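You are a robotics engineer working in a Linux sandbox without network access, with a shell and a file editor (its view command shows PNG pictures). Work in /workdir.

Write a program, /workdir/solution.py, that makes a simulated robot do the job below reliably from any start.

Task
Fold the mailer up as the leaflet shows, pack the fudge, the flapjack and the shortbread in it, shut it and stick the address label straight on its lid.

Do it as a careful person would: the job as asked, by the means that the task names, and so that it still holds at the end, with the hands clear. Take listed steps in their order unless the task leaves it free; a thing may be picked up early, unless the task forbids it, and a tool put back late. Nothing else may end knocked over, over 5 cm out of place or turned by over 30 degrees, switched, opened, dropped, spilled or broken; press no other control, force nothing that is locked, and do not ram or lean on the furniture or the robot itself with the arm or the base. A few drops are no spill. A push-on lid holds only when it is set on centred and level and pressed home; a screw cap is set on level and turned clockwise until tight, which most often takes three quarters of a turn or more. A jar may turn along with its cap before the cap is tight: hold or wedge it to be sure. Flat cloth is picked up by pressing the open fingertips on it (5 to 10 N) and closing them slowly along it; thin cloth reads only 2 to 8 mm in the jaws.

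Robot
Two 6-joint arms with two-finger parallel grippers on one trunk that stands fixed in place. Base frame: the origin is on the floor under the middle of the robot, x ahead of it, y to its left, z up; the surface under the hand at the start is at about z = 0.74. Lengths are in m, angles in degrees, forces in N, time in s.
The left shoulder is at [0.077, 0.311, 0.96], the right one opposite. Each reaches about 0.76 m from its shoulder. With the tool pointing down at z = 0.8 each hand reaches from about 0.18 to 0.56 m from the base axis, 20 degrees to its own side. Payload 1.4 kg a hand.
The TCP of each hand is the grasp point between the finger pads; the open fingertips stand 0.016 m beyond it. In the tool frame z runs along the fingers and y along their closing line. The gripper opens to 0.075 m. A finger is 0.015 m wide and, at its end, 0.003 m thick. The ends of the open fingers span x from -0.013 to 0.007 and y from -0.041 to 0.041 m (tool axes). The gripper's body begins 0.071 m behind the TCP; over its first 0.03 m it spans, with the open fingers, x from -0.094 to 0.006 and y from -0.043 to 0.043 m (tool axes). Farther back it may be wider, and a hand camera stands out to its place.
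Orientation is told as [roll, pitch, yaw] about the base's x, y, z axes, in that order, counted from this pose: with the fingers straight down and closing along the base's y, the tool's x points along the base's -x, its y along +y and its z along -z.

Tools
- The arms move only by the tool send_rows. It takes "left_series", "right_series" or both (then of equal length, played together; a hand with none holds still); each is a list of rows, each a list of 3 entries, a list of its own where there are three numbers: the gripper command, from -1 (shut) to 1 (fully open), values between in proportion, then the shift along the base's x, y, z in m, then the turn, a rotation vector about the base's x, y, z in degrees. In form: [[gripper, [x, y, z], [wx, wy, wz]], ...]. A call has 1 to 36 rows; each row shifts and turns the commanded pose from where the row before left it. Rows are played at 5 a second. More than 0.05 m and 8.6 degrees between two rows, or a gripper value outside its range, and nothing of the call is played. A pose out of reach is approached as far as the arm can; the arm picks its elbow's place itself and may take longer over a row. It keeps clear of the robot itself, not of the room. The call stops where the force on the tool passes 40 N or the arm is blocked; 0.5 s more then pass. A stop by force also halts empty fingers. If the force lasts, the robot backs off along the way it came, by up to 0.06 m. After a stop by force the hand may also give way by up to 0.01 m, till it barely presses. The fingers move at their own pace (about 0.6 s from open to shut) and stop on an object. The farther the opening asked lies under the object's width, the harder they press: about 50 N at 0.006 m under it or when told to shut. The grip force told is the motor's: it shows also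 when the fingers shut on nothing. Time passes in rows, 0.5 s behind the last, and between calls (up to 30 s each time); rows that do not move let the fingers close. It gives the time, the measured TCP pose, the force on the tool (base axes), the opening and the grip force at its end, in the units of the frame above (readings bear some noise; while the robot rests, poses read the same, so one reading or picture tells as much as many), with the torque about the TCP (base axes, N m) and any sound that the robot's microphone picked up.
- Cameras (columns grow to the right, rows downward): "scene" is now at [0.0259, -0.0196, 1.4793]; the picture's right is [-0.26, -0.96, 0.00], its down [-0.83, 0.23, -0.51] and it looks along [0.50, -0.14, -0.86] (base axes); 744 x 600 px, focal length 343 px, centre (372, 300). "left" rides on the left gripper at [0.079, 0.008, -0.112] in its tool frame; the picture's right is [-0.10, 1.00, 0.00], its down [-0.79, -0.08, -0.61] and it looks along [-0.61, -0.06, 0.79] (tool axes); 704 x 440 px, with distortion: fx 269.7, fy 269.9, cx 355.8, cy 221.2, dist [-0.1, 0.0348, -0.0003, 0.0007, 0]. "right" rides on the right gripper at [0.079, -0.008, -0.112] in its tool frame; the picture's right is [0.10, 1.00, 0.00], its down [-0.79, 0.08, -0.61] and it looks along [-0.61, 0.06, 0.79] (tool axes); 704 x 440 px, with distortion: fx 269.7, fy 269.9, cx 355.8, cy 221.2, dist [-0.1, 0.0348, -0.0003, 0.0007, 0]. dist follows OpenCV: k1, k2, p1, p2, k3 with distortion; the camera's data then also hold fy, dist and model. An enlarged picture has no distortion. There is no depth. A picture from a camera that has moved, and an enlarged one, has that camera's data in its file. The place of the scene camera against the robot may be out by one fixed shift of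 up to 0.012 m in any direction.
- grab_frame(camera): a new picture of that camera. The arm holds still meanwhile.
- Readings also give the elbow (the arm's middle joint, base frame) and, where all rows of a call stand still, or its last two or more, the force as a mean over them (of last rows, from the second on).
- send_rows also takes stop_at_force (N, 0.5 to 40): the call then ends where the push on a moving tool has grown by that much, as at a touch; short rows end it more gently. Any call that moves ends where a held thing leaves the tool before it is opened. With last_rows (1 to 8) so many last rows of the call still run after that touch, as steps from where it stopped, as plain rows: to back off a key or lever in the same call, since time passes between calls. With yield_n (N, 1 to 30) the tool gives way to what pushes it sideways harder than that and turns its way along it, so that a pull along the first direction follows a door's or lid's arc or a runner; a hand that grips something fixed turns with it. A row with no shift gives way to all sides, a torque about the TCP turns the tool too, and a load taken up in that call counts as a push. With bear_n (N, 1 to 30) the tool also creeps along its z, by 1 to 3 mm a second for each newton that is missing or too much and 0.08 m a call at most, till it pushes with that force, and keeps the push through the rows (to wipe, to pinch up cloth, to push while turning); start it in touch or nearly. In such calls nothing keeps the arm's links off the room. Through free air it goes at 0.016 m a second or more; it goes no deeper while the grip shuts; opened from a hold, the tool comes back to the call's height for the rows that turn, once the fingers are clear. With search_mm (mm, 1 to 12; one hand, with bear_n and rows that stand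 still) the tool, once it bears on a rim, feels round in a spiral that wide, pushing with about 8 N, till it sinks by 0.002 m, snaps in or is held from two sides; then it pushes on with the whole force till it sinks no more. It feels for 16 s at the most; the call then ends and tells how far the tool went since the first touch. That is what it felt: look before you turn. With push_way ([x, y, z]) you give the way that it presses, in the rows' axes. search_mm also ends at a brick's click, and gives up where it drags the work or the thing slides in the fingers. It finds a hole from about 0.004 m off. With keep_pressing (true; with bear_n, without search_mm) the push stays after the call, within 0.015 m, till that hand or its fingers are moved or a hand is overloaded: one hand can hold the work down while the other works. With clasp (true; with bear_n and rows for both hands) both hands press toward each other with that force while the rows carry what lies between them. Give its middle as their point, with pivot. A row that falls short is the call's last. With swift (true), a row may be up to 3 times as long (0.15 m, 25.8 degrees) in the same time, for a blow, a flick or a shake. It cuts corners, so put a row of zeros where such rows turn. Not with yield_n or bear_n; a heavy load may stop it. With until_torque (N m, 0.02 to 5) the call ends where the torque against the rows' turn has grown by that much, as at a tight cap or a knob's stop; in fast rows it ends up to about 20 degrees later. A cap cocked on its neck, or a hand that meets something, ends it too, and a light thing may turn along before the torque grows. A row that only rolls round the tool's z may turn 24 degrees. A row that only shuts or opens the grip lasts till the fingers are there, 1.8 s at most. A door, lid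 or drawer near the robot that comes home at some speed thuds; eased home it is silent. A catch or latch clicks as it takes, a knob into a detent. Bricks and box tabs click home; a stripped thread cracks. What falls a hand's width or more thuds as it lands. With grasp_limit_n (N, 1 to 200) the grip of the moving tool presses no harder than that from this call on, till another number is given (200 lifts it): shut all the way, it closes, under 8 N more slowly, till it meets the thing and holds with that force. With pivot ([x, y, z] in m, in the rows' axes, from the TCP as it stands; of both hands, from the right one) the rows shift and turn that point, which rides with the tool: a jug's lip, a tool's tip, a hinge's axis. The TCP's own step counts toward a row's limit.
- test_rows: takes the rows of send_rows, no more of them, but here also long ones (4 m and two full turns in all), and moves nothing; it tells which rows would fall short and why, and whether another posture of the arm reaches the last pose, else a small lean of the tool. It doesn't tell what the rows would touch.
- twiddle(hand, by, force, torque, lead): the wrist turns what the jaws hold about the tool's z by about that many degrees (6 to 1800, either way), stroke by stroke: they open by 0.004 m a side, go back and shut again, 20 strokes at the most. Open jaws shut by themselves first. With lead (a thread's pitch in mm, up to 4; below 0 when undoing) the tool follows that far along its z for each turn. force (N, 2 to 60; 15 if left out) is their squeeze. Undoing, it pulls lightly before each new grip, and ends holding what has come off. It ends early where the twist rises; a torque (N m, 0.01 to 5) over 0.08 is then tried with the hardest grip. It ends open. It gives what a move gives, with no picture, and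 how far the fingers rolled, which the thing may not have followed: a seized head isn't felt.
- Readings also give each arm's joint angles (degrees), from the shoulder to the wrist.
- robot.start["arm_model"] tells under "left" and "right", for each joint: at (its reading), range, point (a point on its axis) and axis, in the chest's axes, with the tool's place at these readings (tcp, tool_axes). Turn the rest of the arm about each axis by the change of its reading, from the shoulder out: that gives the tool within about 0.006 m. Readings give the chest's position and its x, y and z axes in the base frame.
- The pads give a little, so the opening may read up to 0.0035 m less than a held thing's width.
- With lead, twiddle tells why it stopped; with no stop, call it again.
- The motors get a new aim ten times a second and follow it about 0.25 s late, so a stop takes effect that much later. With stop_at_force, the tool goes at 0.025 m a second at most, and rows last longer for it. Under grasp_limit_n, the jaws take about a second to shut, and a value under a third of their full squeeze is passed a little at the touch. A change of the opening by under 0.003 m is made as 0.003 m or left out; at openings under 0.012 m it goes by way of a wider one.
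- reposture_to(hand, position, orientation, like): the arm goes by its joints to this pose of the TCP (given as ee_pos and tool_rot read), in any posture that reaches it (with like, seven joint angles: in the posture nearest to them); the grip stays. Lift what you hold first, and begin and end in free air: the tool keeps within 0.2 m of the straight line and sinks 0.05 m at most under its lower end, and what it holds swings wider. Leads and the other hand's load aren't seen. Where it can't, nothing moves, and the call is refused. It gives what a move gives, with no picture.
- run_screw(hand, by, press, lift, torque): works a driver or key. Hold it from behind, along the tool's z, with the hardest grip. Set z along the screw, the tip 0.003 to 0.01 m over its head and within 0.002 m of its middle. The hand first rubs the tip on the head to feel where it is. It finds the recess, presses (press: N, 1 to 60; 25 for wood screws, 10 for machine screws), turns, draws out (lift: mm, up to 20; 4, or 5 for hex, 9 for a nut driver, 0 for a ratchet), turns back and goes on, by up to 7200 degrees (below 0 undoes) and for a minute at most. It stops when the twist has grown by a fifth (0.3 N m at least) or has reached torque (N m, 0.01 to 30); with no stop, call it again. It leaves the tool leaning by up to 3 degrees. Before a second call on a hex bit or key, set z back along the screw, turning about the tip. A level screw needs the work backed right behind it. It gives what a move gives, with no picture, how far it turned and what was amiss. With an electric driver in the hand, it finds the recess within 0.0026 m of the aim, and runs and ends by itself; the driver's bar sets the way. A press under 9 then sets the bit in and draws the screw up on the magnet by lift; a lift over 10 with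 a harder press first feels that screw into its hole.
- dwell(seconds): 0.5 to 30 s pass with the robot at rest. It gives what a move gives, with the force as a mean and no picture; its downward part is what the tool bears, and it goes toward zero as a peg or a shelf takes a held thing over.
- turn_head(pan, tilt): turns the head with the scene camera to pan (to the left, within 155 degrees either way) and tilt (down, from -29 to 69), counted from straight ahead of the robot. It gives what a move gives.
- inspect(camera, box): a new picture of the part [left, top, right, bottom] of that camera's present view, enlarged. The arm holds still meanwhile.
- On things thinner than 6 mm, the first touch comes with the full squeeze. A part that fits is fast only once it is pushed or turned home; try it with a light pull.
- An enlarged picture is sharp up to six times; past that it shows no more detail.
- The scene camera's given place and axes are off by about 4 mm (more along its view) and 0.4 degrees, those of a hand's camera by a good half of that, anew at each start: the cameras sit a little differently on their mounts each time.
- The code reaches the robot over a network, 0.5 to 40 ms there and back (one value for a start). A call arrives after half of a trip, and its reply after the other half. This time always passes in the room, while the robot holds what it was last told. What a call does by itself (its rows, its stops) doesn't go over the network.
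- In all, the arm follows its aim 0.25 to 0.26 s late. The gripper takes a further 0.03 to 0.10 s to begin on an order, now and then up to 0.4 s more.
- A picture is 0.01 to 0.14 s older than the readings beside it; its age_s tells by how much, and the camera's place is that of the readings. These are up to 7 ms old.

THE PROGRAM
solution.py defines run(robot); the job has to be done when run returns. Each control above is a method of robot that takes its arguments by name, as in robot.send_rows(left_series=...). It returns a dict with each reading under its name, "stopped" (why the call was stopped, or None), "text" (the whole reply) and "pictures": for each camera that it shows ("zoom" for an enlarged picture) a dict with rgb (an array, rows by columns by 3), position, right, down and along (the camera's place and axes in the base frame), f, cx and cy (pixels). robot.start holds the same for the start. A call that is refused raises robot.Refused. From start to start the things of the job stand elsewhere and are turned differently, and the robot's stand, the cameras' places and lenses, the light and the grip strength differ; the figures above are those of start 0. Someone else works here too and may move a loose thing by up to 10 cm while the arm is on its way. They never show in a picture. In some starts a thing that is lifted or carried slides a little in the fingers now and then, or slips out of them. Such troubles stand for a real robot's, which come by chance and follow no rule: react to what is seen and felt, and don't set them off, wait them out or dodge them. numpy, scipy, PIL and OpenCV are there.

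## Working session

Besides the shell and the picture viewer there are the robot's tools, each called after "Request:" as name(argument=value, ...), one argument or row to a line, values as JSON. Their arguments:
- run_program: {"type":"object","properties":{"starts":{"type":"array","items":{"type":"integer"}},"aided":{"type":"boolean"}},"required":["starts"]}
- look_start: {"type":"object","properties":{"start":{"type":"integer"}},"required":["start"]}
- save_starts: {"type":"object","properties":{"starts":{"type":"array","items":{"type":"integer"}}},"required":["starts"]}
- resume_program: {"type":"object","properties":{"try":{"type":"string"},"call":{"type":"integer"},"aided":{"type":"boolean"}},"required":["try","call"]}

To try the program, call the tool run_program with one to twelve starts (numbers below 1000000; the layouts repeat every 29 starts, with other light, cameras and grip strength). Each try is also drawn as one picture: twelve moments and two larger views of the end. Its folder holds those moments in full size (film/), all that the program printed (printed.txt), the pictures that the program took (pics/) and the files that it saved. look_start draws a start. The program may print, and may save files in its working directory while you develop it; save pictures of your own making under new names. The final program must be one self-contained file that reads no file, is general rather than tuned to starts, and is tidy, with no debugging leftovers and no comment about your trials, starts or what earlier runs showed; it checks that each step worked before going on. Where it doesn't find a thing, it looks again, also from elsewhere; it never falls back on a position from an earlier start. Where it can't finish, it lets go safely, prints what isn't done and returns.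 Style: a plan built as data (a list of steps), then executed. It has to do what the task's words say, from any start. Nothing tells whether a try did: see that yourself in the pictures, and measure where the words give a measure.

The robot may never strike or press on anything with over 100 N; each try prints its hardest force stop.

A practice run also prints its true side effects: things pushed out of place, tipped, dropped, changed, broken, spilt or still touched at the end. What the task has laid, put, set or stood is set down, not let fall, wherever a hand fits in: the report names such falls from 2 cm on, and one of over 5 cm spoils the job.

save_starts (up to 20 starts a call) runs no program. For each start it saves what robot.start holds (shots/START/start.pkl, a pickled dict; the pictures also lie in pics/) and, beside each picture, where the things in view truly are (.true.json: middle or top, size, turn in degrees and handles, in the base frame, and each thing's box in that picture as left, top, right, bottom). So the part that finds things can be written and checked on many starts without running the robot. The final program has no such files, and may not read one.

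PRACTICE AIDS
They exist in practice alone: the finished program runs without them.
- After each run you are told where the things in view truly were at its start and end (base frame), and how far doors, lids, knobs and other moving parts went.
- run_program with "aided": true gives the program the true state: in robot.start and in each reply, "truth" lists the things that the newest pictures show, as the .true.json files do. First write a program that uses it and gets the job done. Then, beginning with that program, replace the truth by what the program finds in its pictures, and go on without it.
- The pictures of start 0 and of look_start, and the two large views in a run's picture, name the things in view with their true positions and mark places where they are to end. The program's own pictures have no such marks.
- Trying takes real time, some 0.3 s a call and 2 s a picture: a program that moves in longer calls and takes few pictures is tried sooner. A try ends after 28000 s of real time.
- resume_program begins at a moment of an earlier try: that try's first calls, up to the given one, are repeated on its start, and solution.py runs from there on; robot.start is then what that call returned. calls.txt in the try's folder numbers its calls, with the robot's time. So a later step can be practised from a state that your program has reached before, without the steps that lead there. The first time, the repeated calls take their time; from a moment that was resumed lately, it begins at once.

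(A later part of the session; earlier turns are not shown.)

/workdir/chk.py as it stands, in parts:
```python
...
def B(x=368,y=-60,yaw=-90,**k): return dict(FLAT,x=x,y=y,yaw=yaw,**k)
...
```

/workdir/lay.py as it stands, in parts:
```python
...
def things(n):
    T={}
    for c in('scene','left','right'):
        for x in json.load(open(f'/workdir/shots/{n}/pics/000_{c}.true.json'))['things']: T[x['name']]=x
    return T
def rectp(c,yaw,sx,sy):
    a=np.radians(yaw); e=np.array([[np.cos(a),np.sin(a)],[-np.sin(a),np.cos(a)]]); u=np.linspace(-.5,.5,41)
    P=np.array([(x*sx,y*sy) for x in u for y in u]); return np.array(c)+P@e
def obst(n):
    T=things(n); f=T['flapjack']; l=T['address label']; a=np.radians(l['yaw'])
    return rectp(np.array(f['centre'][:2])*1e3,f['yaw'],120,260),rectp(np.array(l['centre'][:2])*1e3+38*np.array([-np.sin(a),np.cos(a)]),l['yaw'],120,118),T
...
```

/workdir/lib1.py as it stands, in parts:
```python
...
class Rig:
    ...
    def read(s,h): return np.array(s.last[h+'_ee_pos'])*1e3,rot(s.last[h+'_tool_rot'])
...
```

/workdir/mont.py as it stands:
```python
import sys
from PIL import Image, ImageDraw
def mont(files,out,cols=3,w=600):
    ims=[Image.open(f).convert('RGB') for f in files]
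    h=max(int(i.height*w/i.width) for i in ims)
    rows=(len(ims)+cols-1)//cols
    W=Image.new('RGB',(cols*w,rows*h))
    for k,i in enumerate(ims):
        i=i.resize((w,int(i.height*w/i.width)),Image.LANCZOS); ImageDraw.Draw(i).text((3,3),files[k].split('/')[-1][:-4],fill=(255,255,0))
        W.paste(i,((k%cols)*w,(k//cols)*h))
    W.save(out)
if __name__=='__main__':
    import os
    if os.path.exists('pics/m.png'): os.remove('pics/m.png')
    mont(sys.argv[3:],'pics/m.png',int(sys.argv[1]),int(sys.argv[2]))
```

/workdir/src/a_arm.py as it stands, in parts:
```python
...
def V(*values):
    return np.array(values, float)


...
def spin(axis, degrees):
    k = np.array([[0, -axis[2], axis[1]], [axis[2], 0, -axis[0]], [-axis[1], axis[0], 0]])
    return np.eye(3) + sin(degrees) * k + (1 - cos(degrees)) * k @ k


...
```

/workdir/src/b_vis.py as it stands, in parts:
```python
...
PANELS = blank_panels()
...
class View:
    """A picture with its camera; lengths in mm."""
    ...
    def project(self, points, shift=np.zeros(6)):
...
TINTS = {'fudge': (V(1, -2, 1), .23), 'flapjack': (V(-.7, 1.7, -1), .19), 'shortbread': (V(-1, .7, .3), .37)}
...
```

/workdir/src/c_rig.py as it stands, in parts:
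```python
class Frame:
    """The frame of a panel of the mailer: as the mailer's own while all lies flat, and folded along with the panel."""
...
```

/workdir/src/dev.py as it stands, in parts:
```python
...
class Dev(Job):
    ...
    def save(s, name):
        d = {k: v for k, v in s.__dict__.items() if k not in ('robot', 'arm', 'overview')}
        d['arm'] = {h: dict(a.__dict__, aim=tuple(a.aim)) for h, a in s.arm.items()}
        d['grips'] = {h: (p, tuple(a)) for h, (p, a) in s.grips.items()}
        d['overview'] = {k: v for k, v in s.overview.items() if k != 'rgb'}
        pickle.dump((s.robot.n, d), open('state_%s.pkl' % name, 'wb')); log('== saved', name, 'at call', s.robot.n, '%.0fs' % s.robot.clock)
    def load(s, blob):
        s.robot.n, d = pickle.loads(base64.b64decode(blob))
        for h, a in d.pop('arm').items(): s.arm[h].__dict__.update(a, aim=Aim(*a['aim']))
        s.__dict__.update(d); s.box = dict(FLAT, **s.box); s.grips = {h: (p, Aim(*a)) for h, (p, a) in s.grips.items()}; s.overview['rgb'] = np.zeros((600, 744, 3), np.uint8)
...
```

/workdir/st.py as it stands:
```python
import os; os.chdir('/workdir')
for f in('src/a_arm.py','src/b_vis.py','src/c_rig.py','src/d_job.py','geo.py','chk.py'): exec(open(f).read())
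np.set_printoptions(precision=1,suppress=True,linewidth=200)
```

Request:
resume_program(
  try="059_start11",
  call=359,
  aided=true,
)

```text
start 11: the program ran to its end; ended at 601 s after 22 calls; force stops 0; side effects: none; picture: runs/061_start11/film.png
truly, at the start (base frame, m): mailer middle [0.342, -0.106, 0.741], turned -85.0 degrees; fudge middle [0.335, 0.254, 0.756], turned -86.0 degrees; mailer inside top [0.346, -0.106, 0.743], turned -85.0 degrees; flapjack middle [0.422, 0.264, 0.756], turned -83.0 degrees; shortbread middle [0.508, 0.275, 0.756], turned -80.0 degrees; address label middle [0.362, -0.491, 0.815], turned -59.0 degrees; orange t-shirt middle [0.321, 0.461, 0.751], its own corners (two of the hem, then the upper outer ends) [[0.44, 0.485, 0.753], [0.438, 0.42, 0.749], [0.352, 0.391, 0.749], [0.353, 0.534, 0.751]], the middle of its top edge [0.446, 0.464, 0.748], 27% lying open; mailer front wall middle [0.246, -0.114, 0.741], turned to 0.0 degrees (shut 90.0, open 0.0); mailer right front ear middle [0.257, -0.236, 0.741], turned to -0.0 degrees (shut 90.0, open 0.0); mailer right outer wall middle [0.352, -0.239, 0.741], turned to 0.0 degrees (shut 90.0, open 0.0); mailer right wall top middle [0.355, -0.277, 0.741], turned to 0.0 degrees (shut 90.0, open 0.0); mailer back wall middle [0.438, -0.099, 0.741], turned to -0.0 degrees (shut 90.0, open 0.0); mailer right back ear middle [0.446, -0.221, 0.741], turned to 0.0 degrees (shut 90.0, open 0.0); mailer right inner wall middle [0.358, -0.314, 0.741], turned to 0.0 degrees (shut 90.0, open 0.0); mailer left front ear middle [0.237, 0.008, 0.741], turned to -0.0 degrees (shut 90.0, open 0.0); mailer left outer wall middle [0.331, 0.026, 0.741], turned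 to 0.0 degrees (shut 90.0, open 0.0)
truly, at the end (base frame, m): mailer middle [0.469, -0.013, 0.741], turned -88.0 degrees; address label middle [0.467, -0.035, 0.81], turned -88.0 degrees; orange t-shirt middle [0.321, 0.461, 0.751], its own corners (two of the hem, then the upper outer ends) [[0.44, 0.485, 0.753], [0.438, 0.42, 0.749], [0.352, 0.391, 0.749], [0.353, 0.534, 0.751]], the middle of its top edge [0.446, 0.464, 0.748], 27% lying open; label feeder middle [0.394, -0.471, 0.777], turned -59.0 degrees; home bakes board middle [0.422, 0.264, 0.744], turned -83.0 degrees; mailer right wall top middle [0.472, -0.108, 0.81], turned to 91.9 degrees (shut 90.0, open 0.0); mailer right front ear middle [0.437, -0.109, 0.775], turned to 89.5 degrees (shut 90.0, open 0.0); mailer right outer wall middle [0.472, -0.111, 0.776], turned to 89.6 degrees (shut 90.0, open 0.0); mailer left wall top middle [0.466, 0.082, 0.811], turned to 89.6 degrees (shut 90.0, open 0.0); mailer right inner wall middle [0.471, -0.104, 0.776], turned to 87.5 degrees (shut 90.0, open 0.0); mailer right lid wing middle [0.472, -0.1, 0.782], turned to 89.1 degrees (shut 90.0, open 0.0); mailer left front ear middle [0.431, 0.081, 0.775], turned to 89.5 degrees (shut 90.0, open 0.0); mailer left outer wall middle [0.465, 0.086, 0.776], turned to 89.6 degrees (shut 90.0, open 0.0); mailer left inner wall middle [0.466, 0.078, 0.777], turned to 89.8 degrees (shut 90.0, open 0.0); mailer left lid wing middle [0.467, 0.075, 0.782], turned to 89.1 degrees (shut 90.0, open 0.0); mailer front wall middle [0.407, -0.015, 0.776], turned to 89.2 degrees (shut 90.0, open 0.0)
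truly, parts that move: mailer front wall turns from 90 (shut) to 0 (open) degrees: 0 at the start, 0 to 89.3 on the way, 89.2 at the end; mailer right front ear turns from 90 (shut) to 0 (open) degrees: -0 at the start, -0 to 89.5 on the way, 89.5 at the end; mailer right outer wall turns from 90 (shut) to 0 (open) degrees: 0 at the start, 0 to 89.6 on the way, 89.6 at the end; mailer right wall top turns from 90 (shut) to 0 (open) degrees: 0 at the start, 0 to 92.2 on the way, 91.9 at the end; mailer back wall turns from 90 (shut) to 0 (open) degrees: -0 at the start, -0 to 91.1 on the way, 91.1 at the end; mailer right back ear turns from 90 (shut) to 0 (open) degrees: 0 at the start, 0 to 0 on the way, 0 at the end; mailer right inner wall turns from 90 (shut) to 0 (open) degrees: 0 at the start, 0 to 87.5 on the way, 87.5 at the end; mailer left front ear turns from 90 (shut) to 0 (open) degrees: -0 at the start, -0 to 89.5 on the way, 89.5 at the end
```

```bash
cd /workdir && ./lg2 200 620 | grep -v settle | sed -E 's/(flap|lid|wing[LR])=[0-9]+ ?//g'
```

```text
/workdir/runs/061_start11
360 568s stick_label:1176 r [-7.7 3.3 5.2][0.3 0.5 0.2] F[-1 0 2] w0.3/51 M(470 -9 0|-86 t0) LAB(483 -21 864|-86 t37)[0.838, 0.89] 
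363 zoom M(470 -9 0|-86 t0) LAB(479 -28 857|-87 t38)[0.831, 0.884] 
364 peek M(470 -9 0|-86 t0) LAB(479 -28 857|-87 t38)[0.831, 0.884] 
365 574s stick_label:1180 r [0.9 0.8 1. ][0.1 -0.3 -0. ] F[1 1 1] w0.3/51 M(470 -9 0|-86 t0) LAB(472 -31 819|-87 t1)[0.811, 0.827] 
366 577s stick_label:1181 l [3.7 -0.3 0.4][-0.2 -1. -0.5] F[1 2 2] w0.0/37 M(470 -9 0|-86 t0) LAB(472 -31 819|-87 t2)[0.811, 0.827] 
367 579s stick_label:1182 l [4.8 3. 3. ][0.4 -1.4 -0.5] F[-1 -2 7] w0.0/36 M(470 -9 0|-86 t0) LAB(472 -31 819|-87 t2)[0.81, 0.827] 
368 peek M(470 -9 0|-86 t0) LAB(472 -31 819|-87 t2)[0.81, 0.827] 
369 580s stick_label:1184 r [2. -0.6 -1.6][0. -0.1 -0.3] F[0 -1 -2] w20.3/0 M(470 -9 0|-86 t0) LAB(471 -31 817|-87 t1)[0.81, 0.823] 
370 peek M(470 -9 0|-86 t0) LAB(471 -31 817|-87 t1)[0.81, 0.823] 
371 581s stick_label:1186 r [0.8 1. -2.4][-0.1 -0.2 0. ] F[0 2 -2] w20.3/0 M(470 -9 0|-86 t0) LAB(470 -31 814|-87 t1)[0.81, 0.818] 
372 peek M(470 -9 0|-86 t0) LAB(470 -31 814|-87 t1)[0.81, 0.818] 
373 583s stick_label:1188 r [0.3 1.1 -2.3][0. -0.3 0.1] F[0 1 -2] w20.3/0 M(470 -9 0|-86 t0) LAB(470 -31 811|-87 t1)[0.81, 0.812] 
374 peek M(470 -9 0|-86 t0) LAB(470 -31 811|-87 t1)[0.81, 0.812] 
375 584s stick_label:1190 r [-0.1 -0.5 -1.6][-0. -0.1 -0.2] F[-3 4 -4] w20.3/0 M(470 -9 0|-86 t0) LAB(470 -31 811|-87 t1)[0.81, 0.812] 
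377 zoom M(470 -9 0|-86 t0) LAB(470 -31 811|-87 t1)[0.81, 0.812] 
{'name': 'address label', 'centre': [0.47, -0.031, 0.811], 'size': [0.06, 0.09, 0.0], 'yaw': -87.0, 'tilt': 1, 'foot_top_z': [0.81, 0.812]}
378 596s stick_label:1194 l [5.6 15.6 3.3][2.4 -2.2 0.8] F[2 3 5] w0.0/37 M(469 -13 0|-88 t0) LAB(468 -35 810|-88 t2)[0.808, 0.813] 
379 598s stick_label:1195 l [3. 1.8 -6.9][-1. -0.8 -0.2] F[-2 0 -1] w0.0/36 M(469 -13 0|-88 t0) LAB(467 -35 810|-88 t2)[0.808, 0.813] 
381 zoom M(469 -13 0|-88 t0) LAB(467 -35 810|-88 t2)[0.808, 0.813] 
{'name': 'address label', 'centre': [0.467, -0.035, 0.81], 'size': [0.06, 0.09, 0.0], 'yaw': -88.0, 'tilt': 2, 'foot_top_z': [0.808, 0.813]}
418_zoom 422_zoom 423_right 427_right 429_right 431_right 433_right 436_zoom 441_zoom 
```

```bash
cd /workdir && P=runs/061_start11/pics; python3 - <<'E'
from PIL import Image
P='/workdir/runs/061_start11/pics/'
for n in('427','429','431','433'):
    Image.open(P+n+'_right.png').crop((200,60,480,300)).rotate(90,expand=True).save('/workdir/pics/c%s.png'%n)
E
python3 mont.py 3 380 pics/c427.png pics/c429.png pics/c431.png pics/c433.png $P/436_zoom.png $P/441_zoom.png; cat runs/061_start11/printed.txt | tail -5; ls runs/061_start11 runs/061_start11/film; cat shots/11/pics/000_scene.true.json | python3 -c "
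import json,sys
for x in json.load(sys.stdin):
    if 'label' in x['name'] or 'inside' in x['name'] or x['name']=='mailer lid': print(x)"
```

```text
runs/061_start11:
calls.txt
film
film.png
log.txt
pics
printed.txt
solution.py

runs/061_start11/film:
00_567s.png
01_567s.png
02_567s.png
03_598s.png
04_598s.png
05_598s.png
06_598s.png
07_598s.png
08_598s.png
09_601s.png
10_601s.png
11_601s.pngTraceback (most recent call last):
  File "<string>", line 4, in <module>
    if 'label' in x['name'] or 'inside' in x['name'] or x['name']=='mailer lid': print(x)
                  ~^^^^^^^^
TypeError: string indices must be integers, not 'str'
```

View /workdir/pics/m.png

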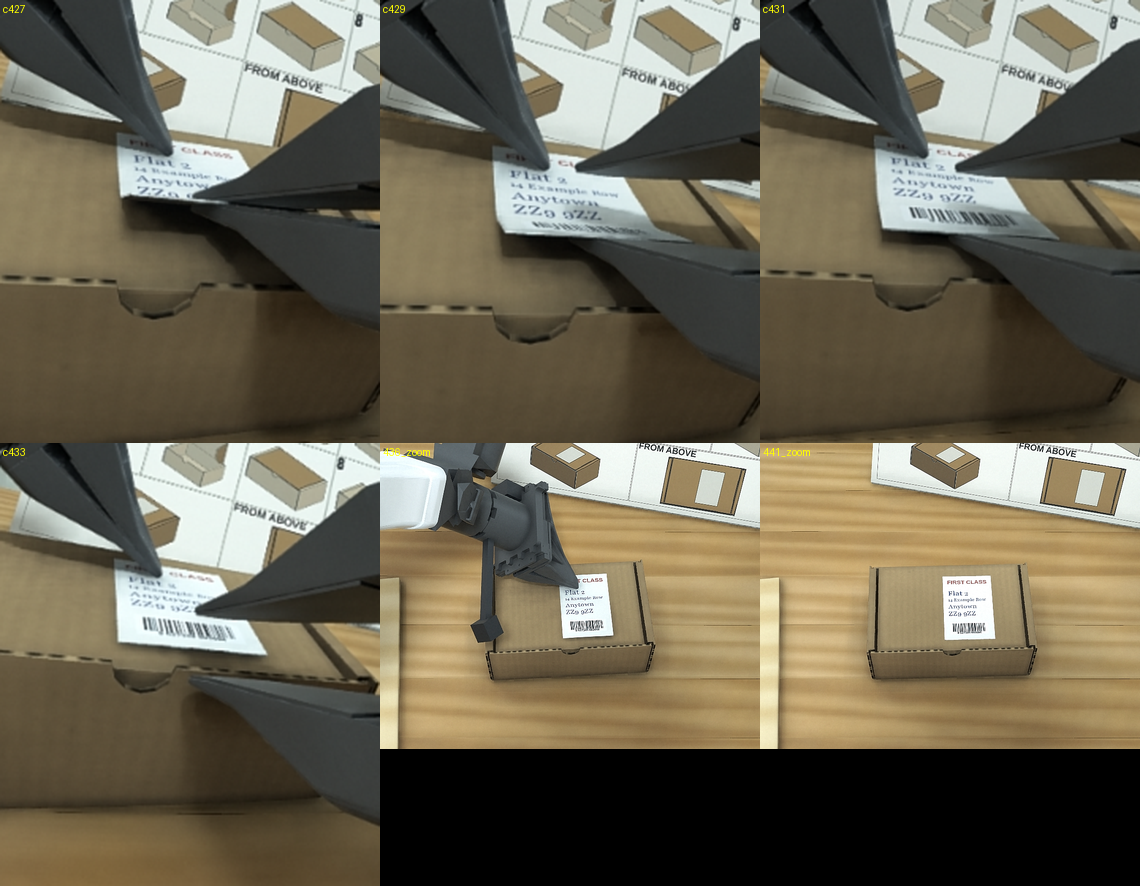

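```bash
cd /workdir && cat > t15.py <<'E'
exec(open('st.py').read())
import pickle,json
from PIL import Image
ims=[]
for n in range(20):
    s=pickle.load(open(f'shots/{n}/start.pkl','rb')); T=json.load(open(f'shots/{n}/pics/000_scene.true.json'))
    T=T if isinstance(T,list) else [v for v in T.values() if isinstance(v,list)][0]
    L=[x for x in T if 'leaflet' in x['name']]
    if not L: continue
    b=[v for k,v in L[0].items() if 'box' in k][0]
    if n==0: print(L[0]); print([x for x in T if x['name'] in('label feeder','home bakes board','mailer inside')])
    ims.append(Image.fromarray(s['pictures']['scene']['rgb']).crop([int(v) for v in b]).resize((300,200),Image.LANCZOS))
W=Image.new('RGB',(1500,200*((len(ims)+4)//5)))
for k,i in enumerate(ims): W.paste(i,(k%5*300,k//5*200))
W.save('pics/m.png')
E
python3 t15.py; cat lay.py
```

```text
import json,numpy as np
def things(n):
    T={}
    for c in('scene','left','right'):
        for x in json.load(open(f'/workdir/shots/{n}/pics/000_{c}.true.json'))['things']: T[x['name']]=x
    return T
def rectp(c,yaw,sx,sy):
    a=np.radians(yaw); e=np.array([[np.cos(a),np.sin(a)],[-np.sin(a),np.cos(a)]]); u=np.linspace(-.5,.5,41)
    P=np.array([(x*sx,y*sy) for x in u for y in u]); return np.array(c)+P@e
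def obst(n):
    T=things(n); f=T['flapjack']; l=T['address label']; a=np.radians(l['yaw'])
    return rectp(np.array(f['centre'][:2])*1e3,f['yaw'],120,260),rectp(np.array(l['centre'][:2])*1e3+38*np.array([-np.sin(a),np.cos(a)]),l['yaw'],120,118),T
if __name__=='__main__':
  for n in range(20):
    B,F,T=obst(n); o=[]
    for x0 in(345,368):
        b=B[abs(B[:,0]-x0)<66]; f=F[abs(F[:,0]-x0)<66]
        o.append((round(f[:,1].max()+245) if len(f) else None,round(b[:,1].min()-245) if len(b) else None))
    print(n,[int(v*1e3) for v in T['mailer']['centre'][:2]],T['mailer']['yaw'],o,'feeder ymax %d xmin %d, board ymin %d'%(F[:,1].max(),F[:,0].min(),B[:,1].min()))
    fh = fp.fileno()
         ^^^^^^^^^
AttributeError: '_idat' object has no attribute 'fileno'

During handling of the above exception, another exception occurred:

Traceback (most recent call last):
  File "/workdir/t15.py", line 15, in <module>
    W.save('pics/m.png')
    ~~~~~~^^^^^^^^^^^^^^
ValueError: cannot write empty image
```

View /workdir/pics/m.png

```bash
cd /workdir && cat > t15.py <<'E'
exec(open('st.py').read())
import pickle,json
from PIL import Image
from lay import things
ims=[]
for n in range(20):
    s=pickle.load(open(f'shots/{n}/start.pkl','rb')); T=things(n); v=View(s['pictures']['scene'])
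    white=(v.rgb.min(-1)>150)&(np.ptp(v.rgb.astype(int),axis=-1)<45)
    m=T['mailer']; c=np.array(m['centre'])*1e3+spin(Z,m['yaw'])@V(0,440,100)*V(1,1,1); c[0]=max(c[0],760)
    u,w=v.project(c)
    ims.append(Image.fromarray(s['pictures']['scene']['rgb']).crop([int(u-150),int(w-80),int(u+150),int(w+100)]))
W=Image.new('RGB',(1500,180*4))
for k,i in enumerate(ims): W.paste(i,(k%5*300,k//5*180))
W.save('pics/m.png')
E
python3 t15.py
```

```text
(no output)
```

View /workdir/pics/m.png

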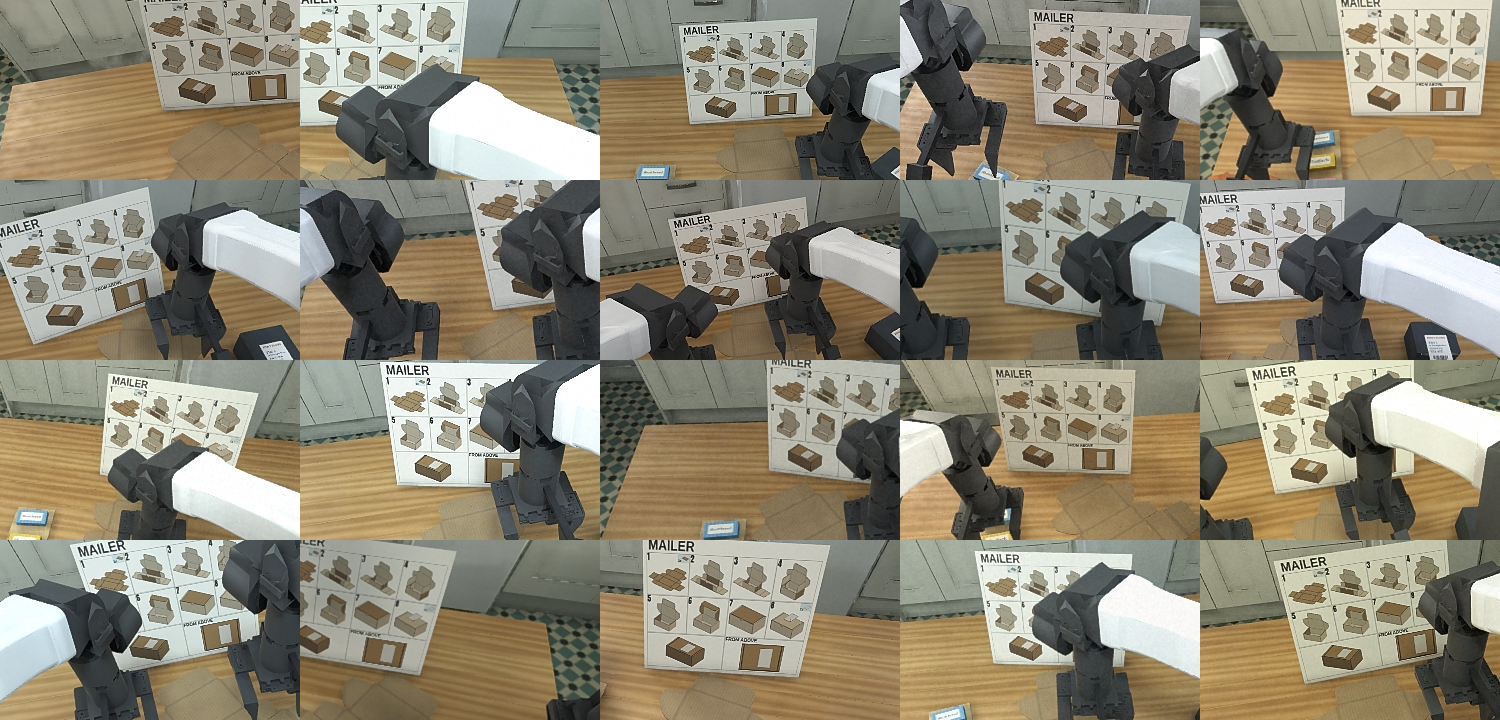

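```bash
cd /workdir; python3 lay.py; cat > t16.py <<'E'
exec(open('st.py').read())
from lay import *
import pickle
W=np.full((4*330,5*400,3),255,np.uint8)
for n in range(20):
    Bd,F,T=obst(n); ox,oy=n%5*400,n//5*330
    px=lambda P:np.int32(np.c_[ox+200-P[:,1]/3.2,oy+300-(P[:,0]-60)/2.6*0.81])
    m=T['mailer']; b=B(m['centre'][0]*1e3,m['centre'][1]*1e3,m['yaw']); fr=Frame(b)
    for *_,o in PANELS.values(): cv2.polylines(W,[px(np.c_[o,np.zeros(len(o))]@fr.R.T+fr.origin)],True,(0,90,160),1)
    cv2.polylines(W,[cv2.convexHull(px(Bd))],True,(0,160,0),1); cv2.fillPoly(W,[cv2.convexHull(px(F))],(60,60,60))
    for k in TINTS:
        if k in T: cv2.fillPoly(W,[cv2.convexHull(px(rectp(np.array(T[k]['centre'][:2])*1e3,T[k]['yaw'],90,48)))],(200,100,200))
    for k,x in T.items():
        if 'shirt' in k: cv2.circle(W,tuple(px(np.array([x['centre']])*1e3)[0].tolist()),25,(0,120,255),1)
    cv2.line(W,tuple(px(np.array([[100,0]]))[0].tolist()),tuple(px(np.array([[800,0]]))[0].tolist()),(200,200,200)); cv2.line(W,tuple(px(np.array([[368,600]]))[0].tolist()),tuple(px(np.array([[368,-600]]))[0].tolist()),(200,200,200))
    cv2.putText(W,str(n),(ox+10,oy+60),0,.8,(0,0,0),2)
    if n<3: print(list(T))
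cv2.imwrite('pics/m.png',cv2.resize(W,None,fx=.8,fy=.8,interpolation=cv2.INTER_AREA))
E
python3 t16.py
```

```text
0 [452, -91] -61.0 [(None, -40), (-189, -42)] feeder ymax -380 xmin 432, board ymin 185
1 [474, 14] -123.0 [(-91, -23), (-32, -23)] feeder ymax -226 xmin 409, board ymin 221
2 [441, -147] -88.0 [(-226, -88), (-212, -91)] feeder ymax -406 xmin 410, board ymin 128
3 [343, -25] -63.0 [(-78, 29), (-77, 18)] feeder ymax -321 xmin 360, board ymin 237
4 [440, -2] -61.0 [(None, None), (None, None)] feeder ymax -284 xmin 439, board ymin 220
5 [383, -176] -106.0 [(-197, -114), (-197, -114)] feeder ymax -442 xmin 381, board ymin 131
6 [367, -17] -59.0 [(-41, -13), (-34, -14)] feeder ymax -277 xmin 325, board ymin 227
7 [361, -134] -96.0 [(-232, -132), (-225, -138)] feeder ymax -459 xmin 350, board ymin 88
8 [342, -12] -87.0 [(-66, 15), (-66, 17)] feeder ymax -310 xmin 303, board ymin 249
9 [391, -34] -115.0 [(None, -24), (-102, -24)] feeder ymax -347 xmin 413, board ymin 221
10 [353, 26] -94.0 [(-16, 27), (-16, 27)] feeder ymax -261 xmin 295, board ymin 271
11 [342, -106] -85.0 [(-148, -56), (-145, -56)] feeder ymax -389 xmin 313, board ymin 188
12 [430, -20] -58.0 [(-107, -12), (-84, -12)] feeder ymax -328 xmin 389, board ymin 233
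13 [420, -96] -61.0 [(-99, -30), (-83, -30)] feeder ymax -327 xmin 365, board ymin 214
14 [387, -96] -108.0 [(-182, -83), (-182, -81)] feeder ymax -426 xmin 366, board ymin 161
15 [335, -140] -68.0 [(-170, -76), (-169, -78)] feeder ymax -414 xmin 297, board ymin 157
16 [325, 14] -120.0 [(70, 113), (70, 113)] feeder ymax -175 xmin 275, board ymin 356
17 [357, 38] -105.0 [(-28, 76), (-28, 70)] feeder ymax -272 xmin 367, board ymin 275
18 [356, -34] -85.0 [(-124, -14), (-124, -14)] feeder ymax -368 xmin 304, board ymin 231
19 [400, -84] -85.0 [(-174, -52), (-111, -55)] feeder ymax -356 xmin 405, board ymin 171
['mailer', 'fudge', 'mailer inside', 'flapjack', 'shortbread', 'address label', 'orange t-shirt', 'label feeder', 'mailer right front ear', 'home bakes board', 'mailer front wall', 'mailer right inner wall', 'mailer right wall top', 'mailer right outer wall', 'mailer left inner wall']
['mailer', 'fudge', 'mailer inside', 'flapjack', 'shortbread', 'address label', 'mailer right front ear', 'orange t-shirt', 'mailer right wall top', 'mailer right inner wall', 'mailer right outer wall', 'mailer front wall', 'mailer right back ear', 'mailer back wall', 'mailer left front ear', 'home bakes board']
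['mailer', 'fudge', 'mailer inside', 'flapjack', 'shortbread', 'address label', 'mailer front wall', 'mailer right front ear', 'mailer right outer wall', 'mailer right wall top', 'mailer left front ear', 'mailer right inner wall', 'orange t-shirt', 'mailer back wall', 'mailer right back ear', 'mailer left outer wall']
```

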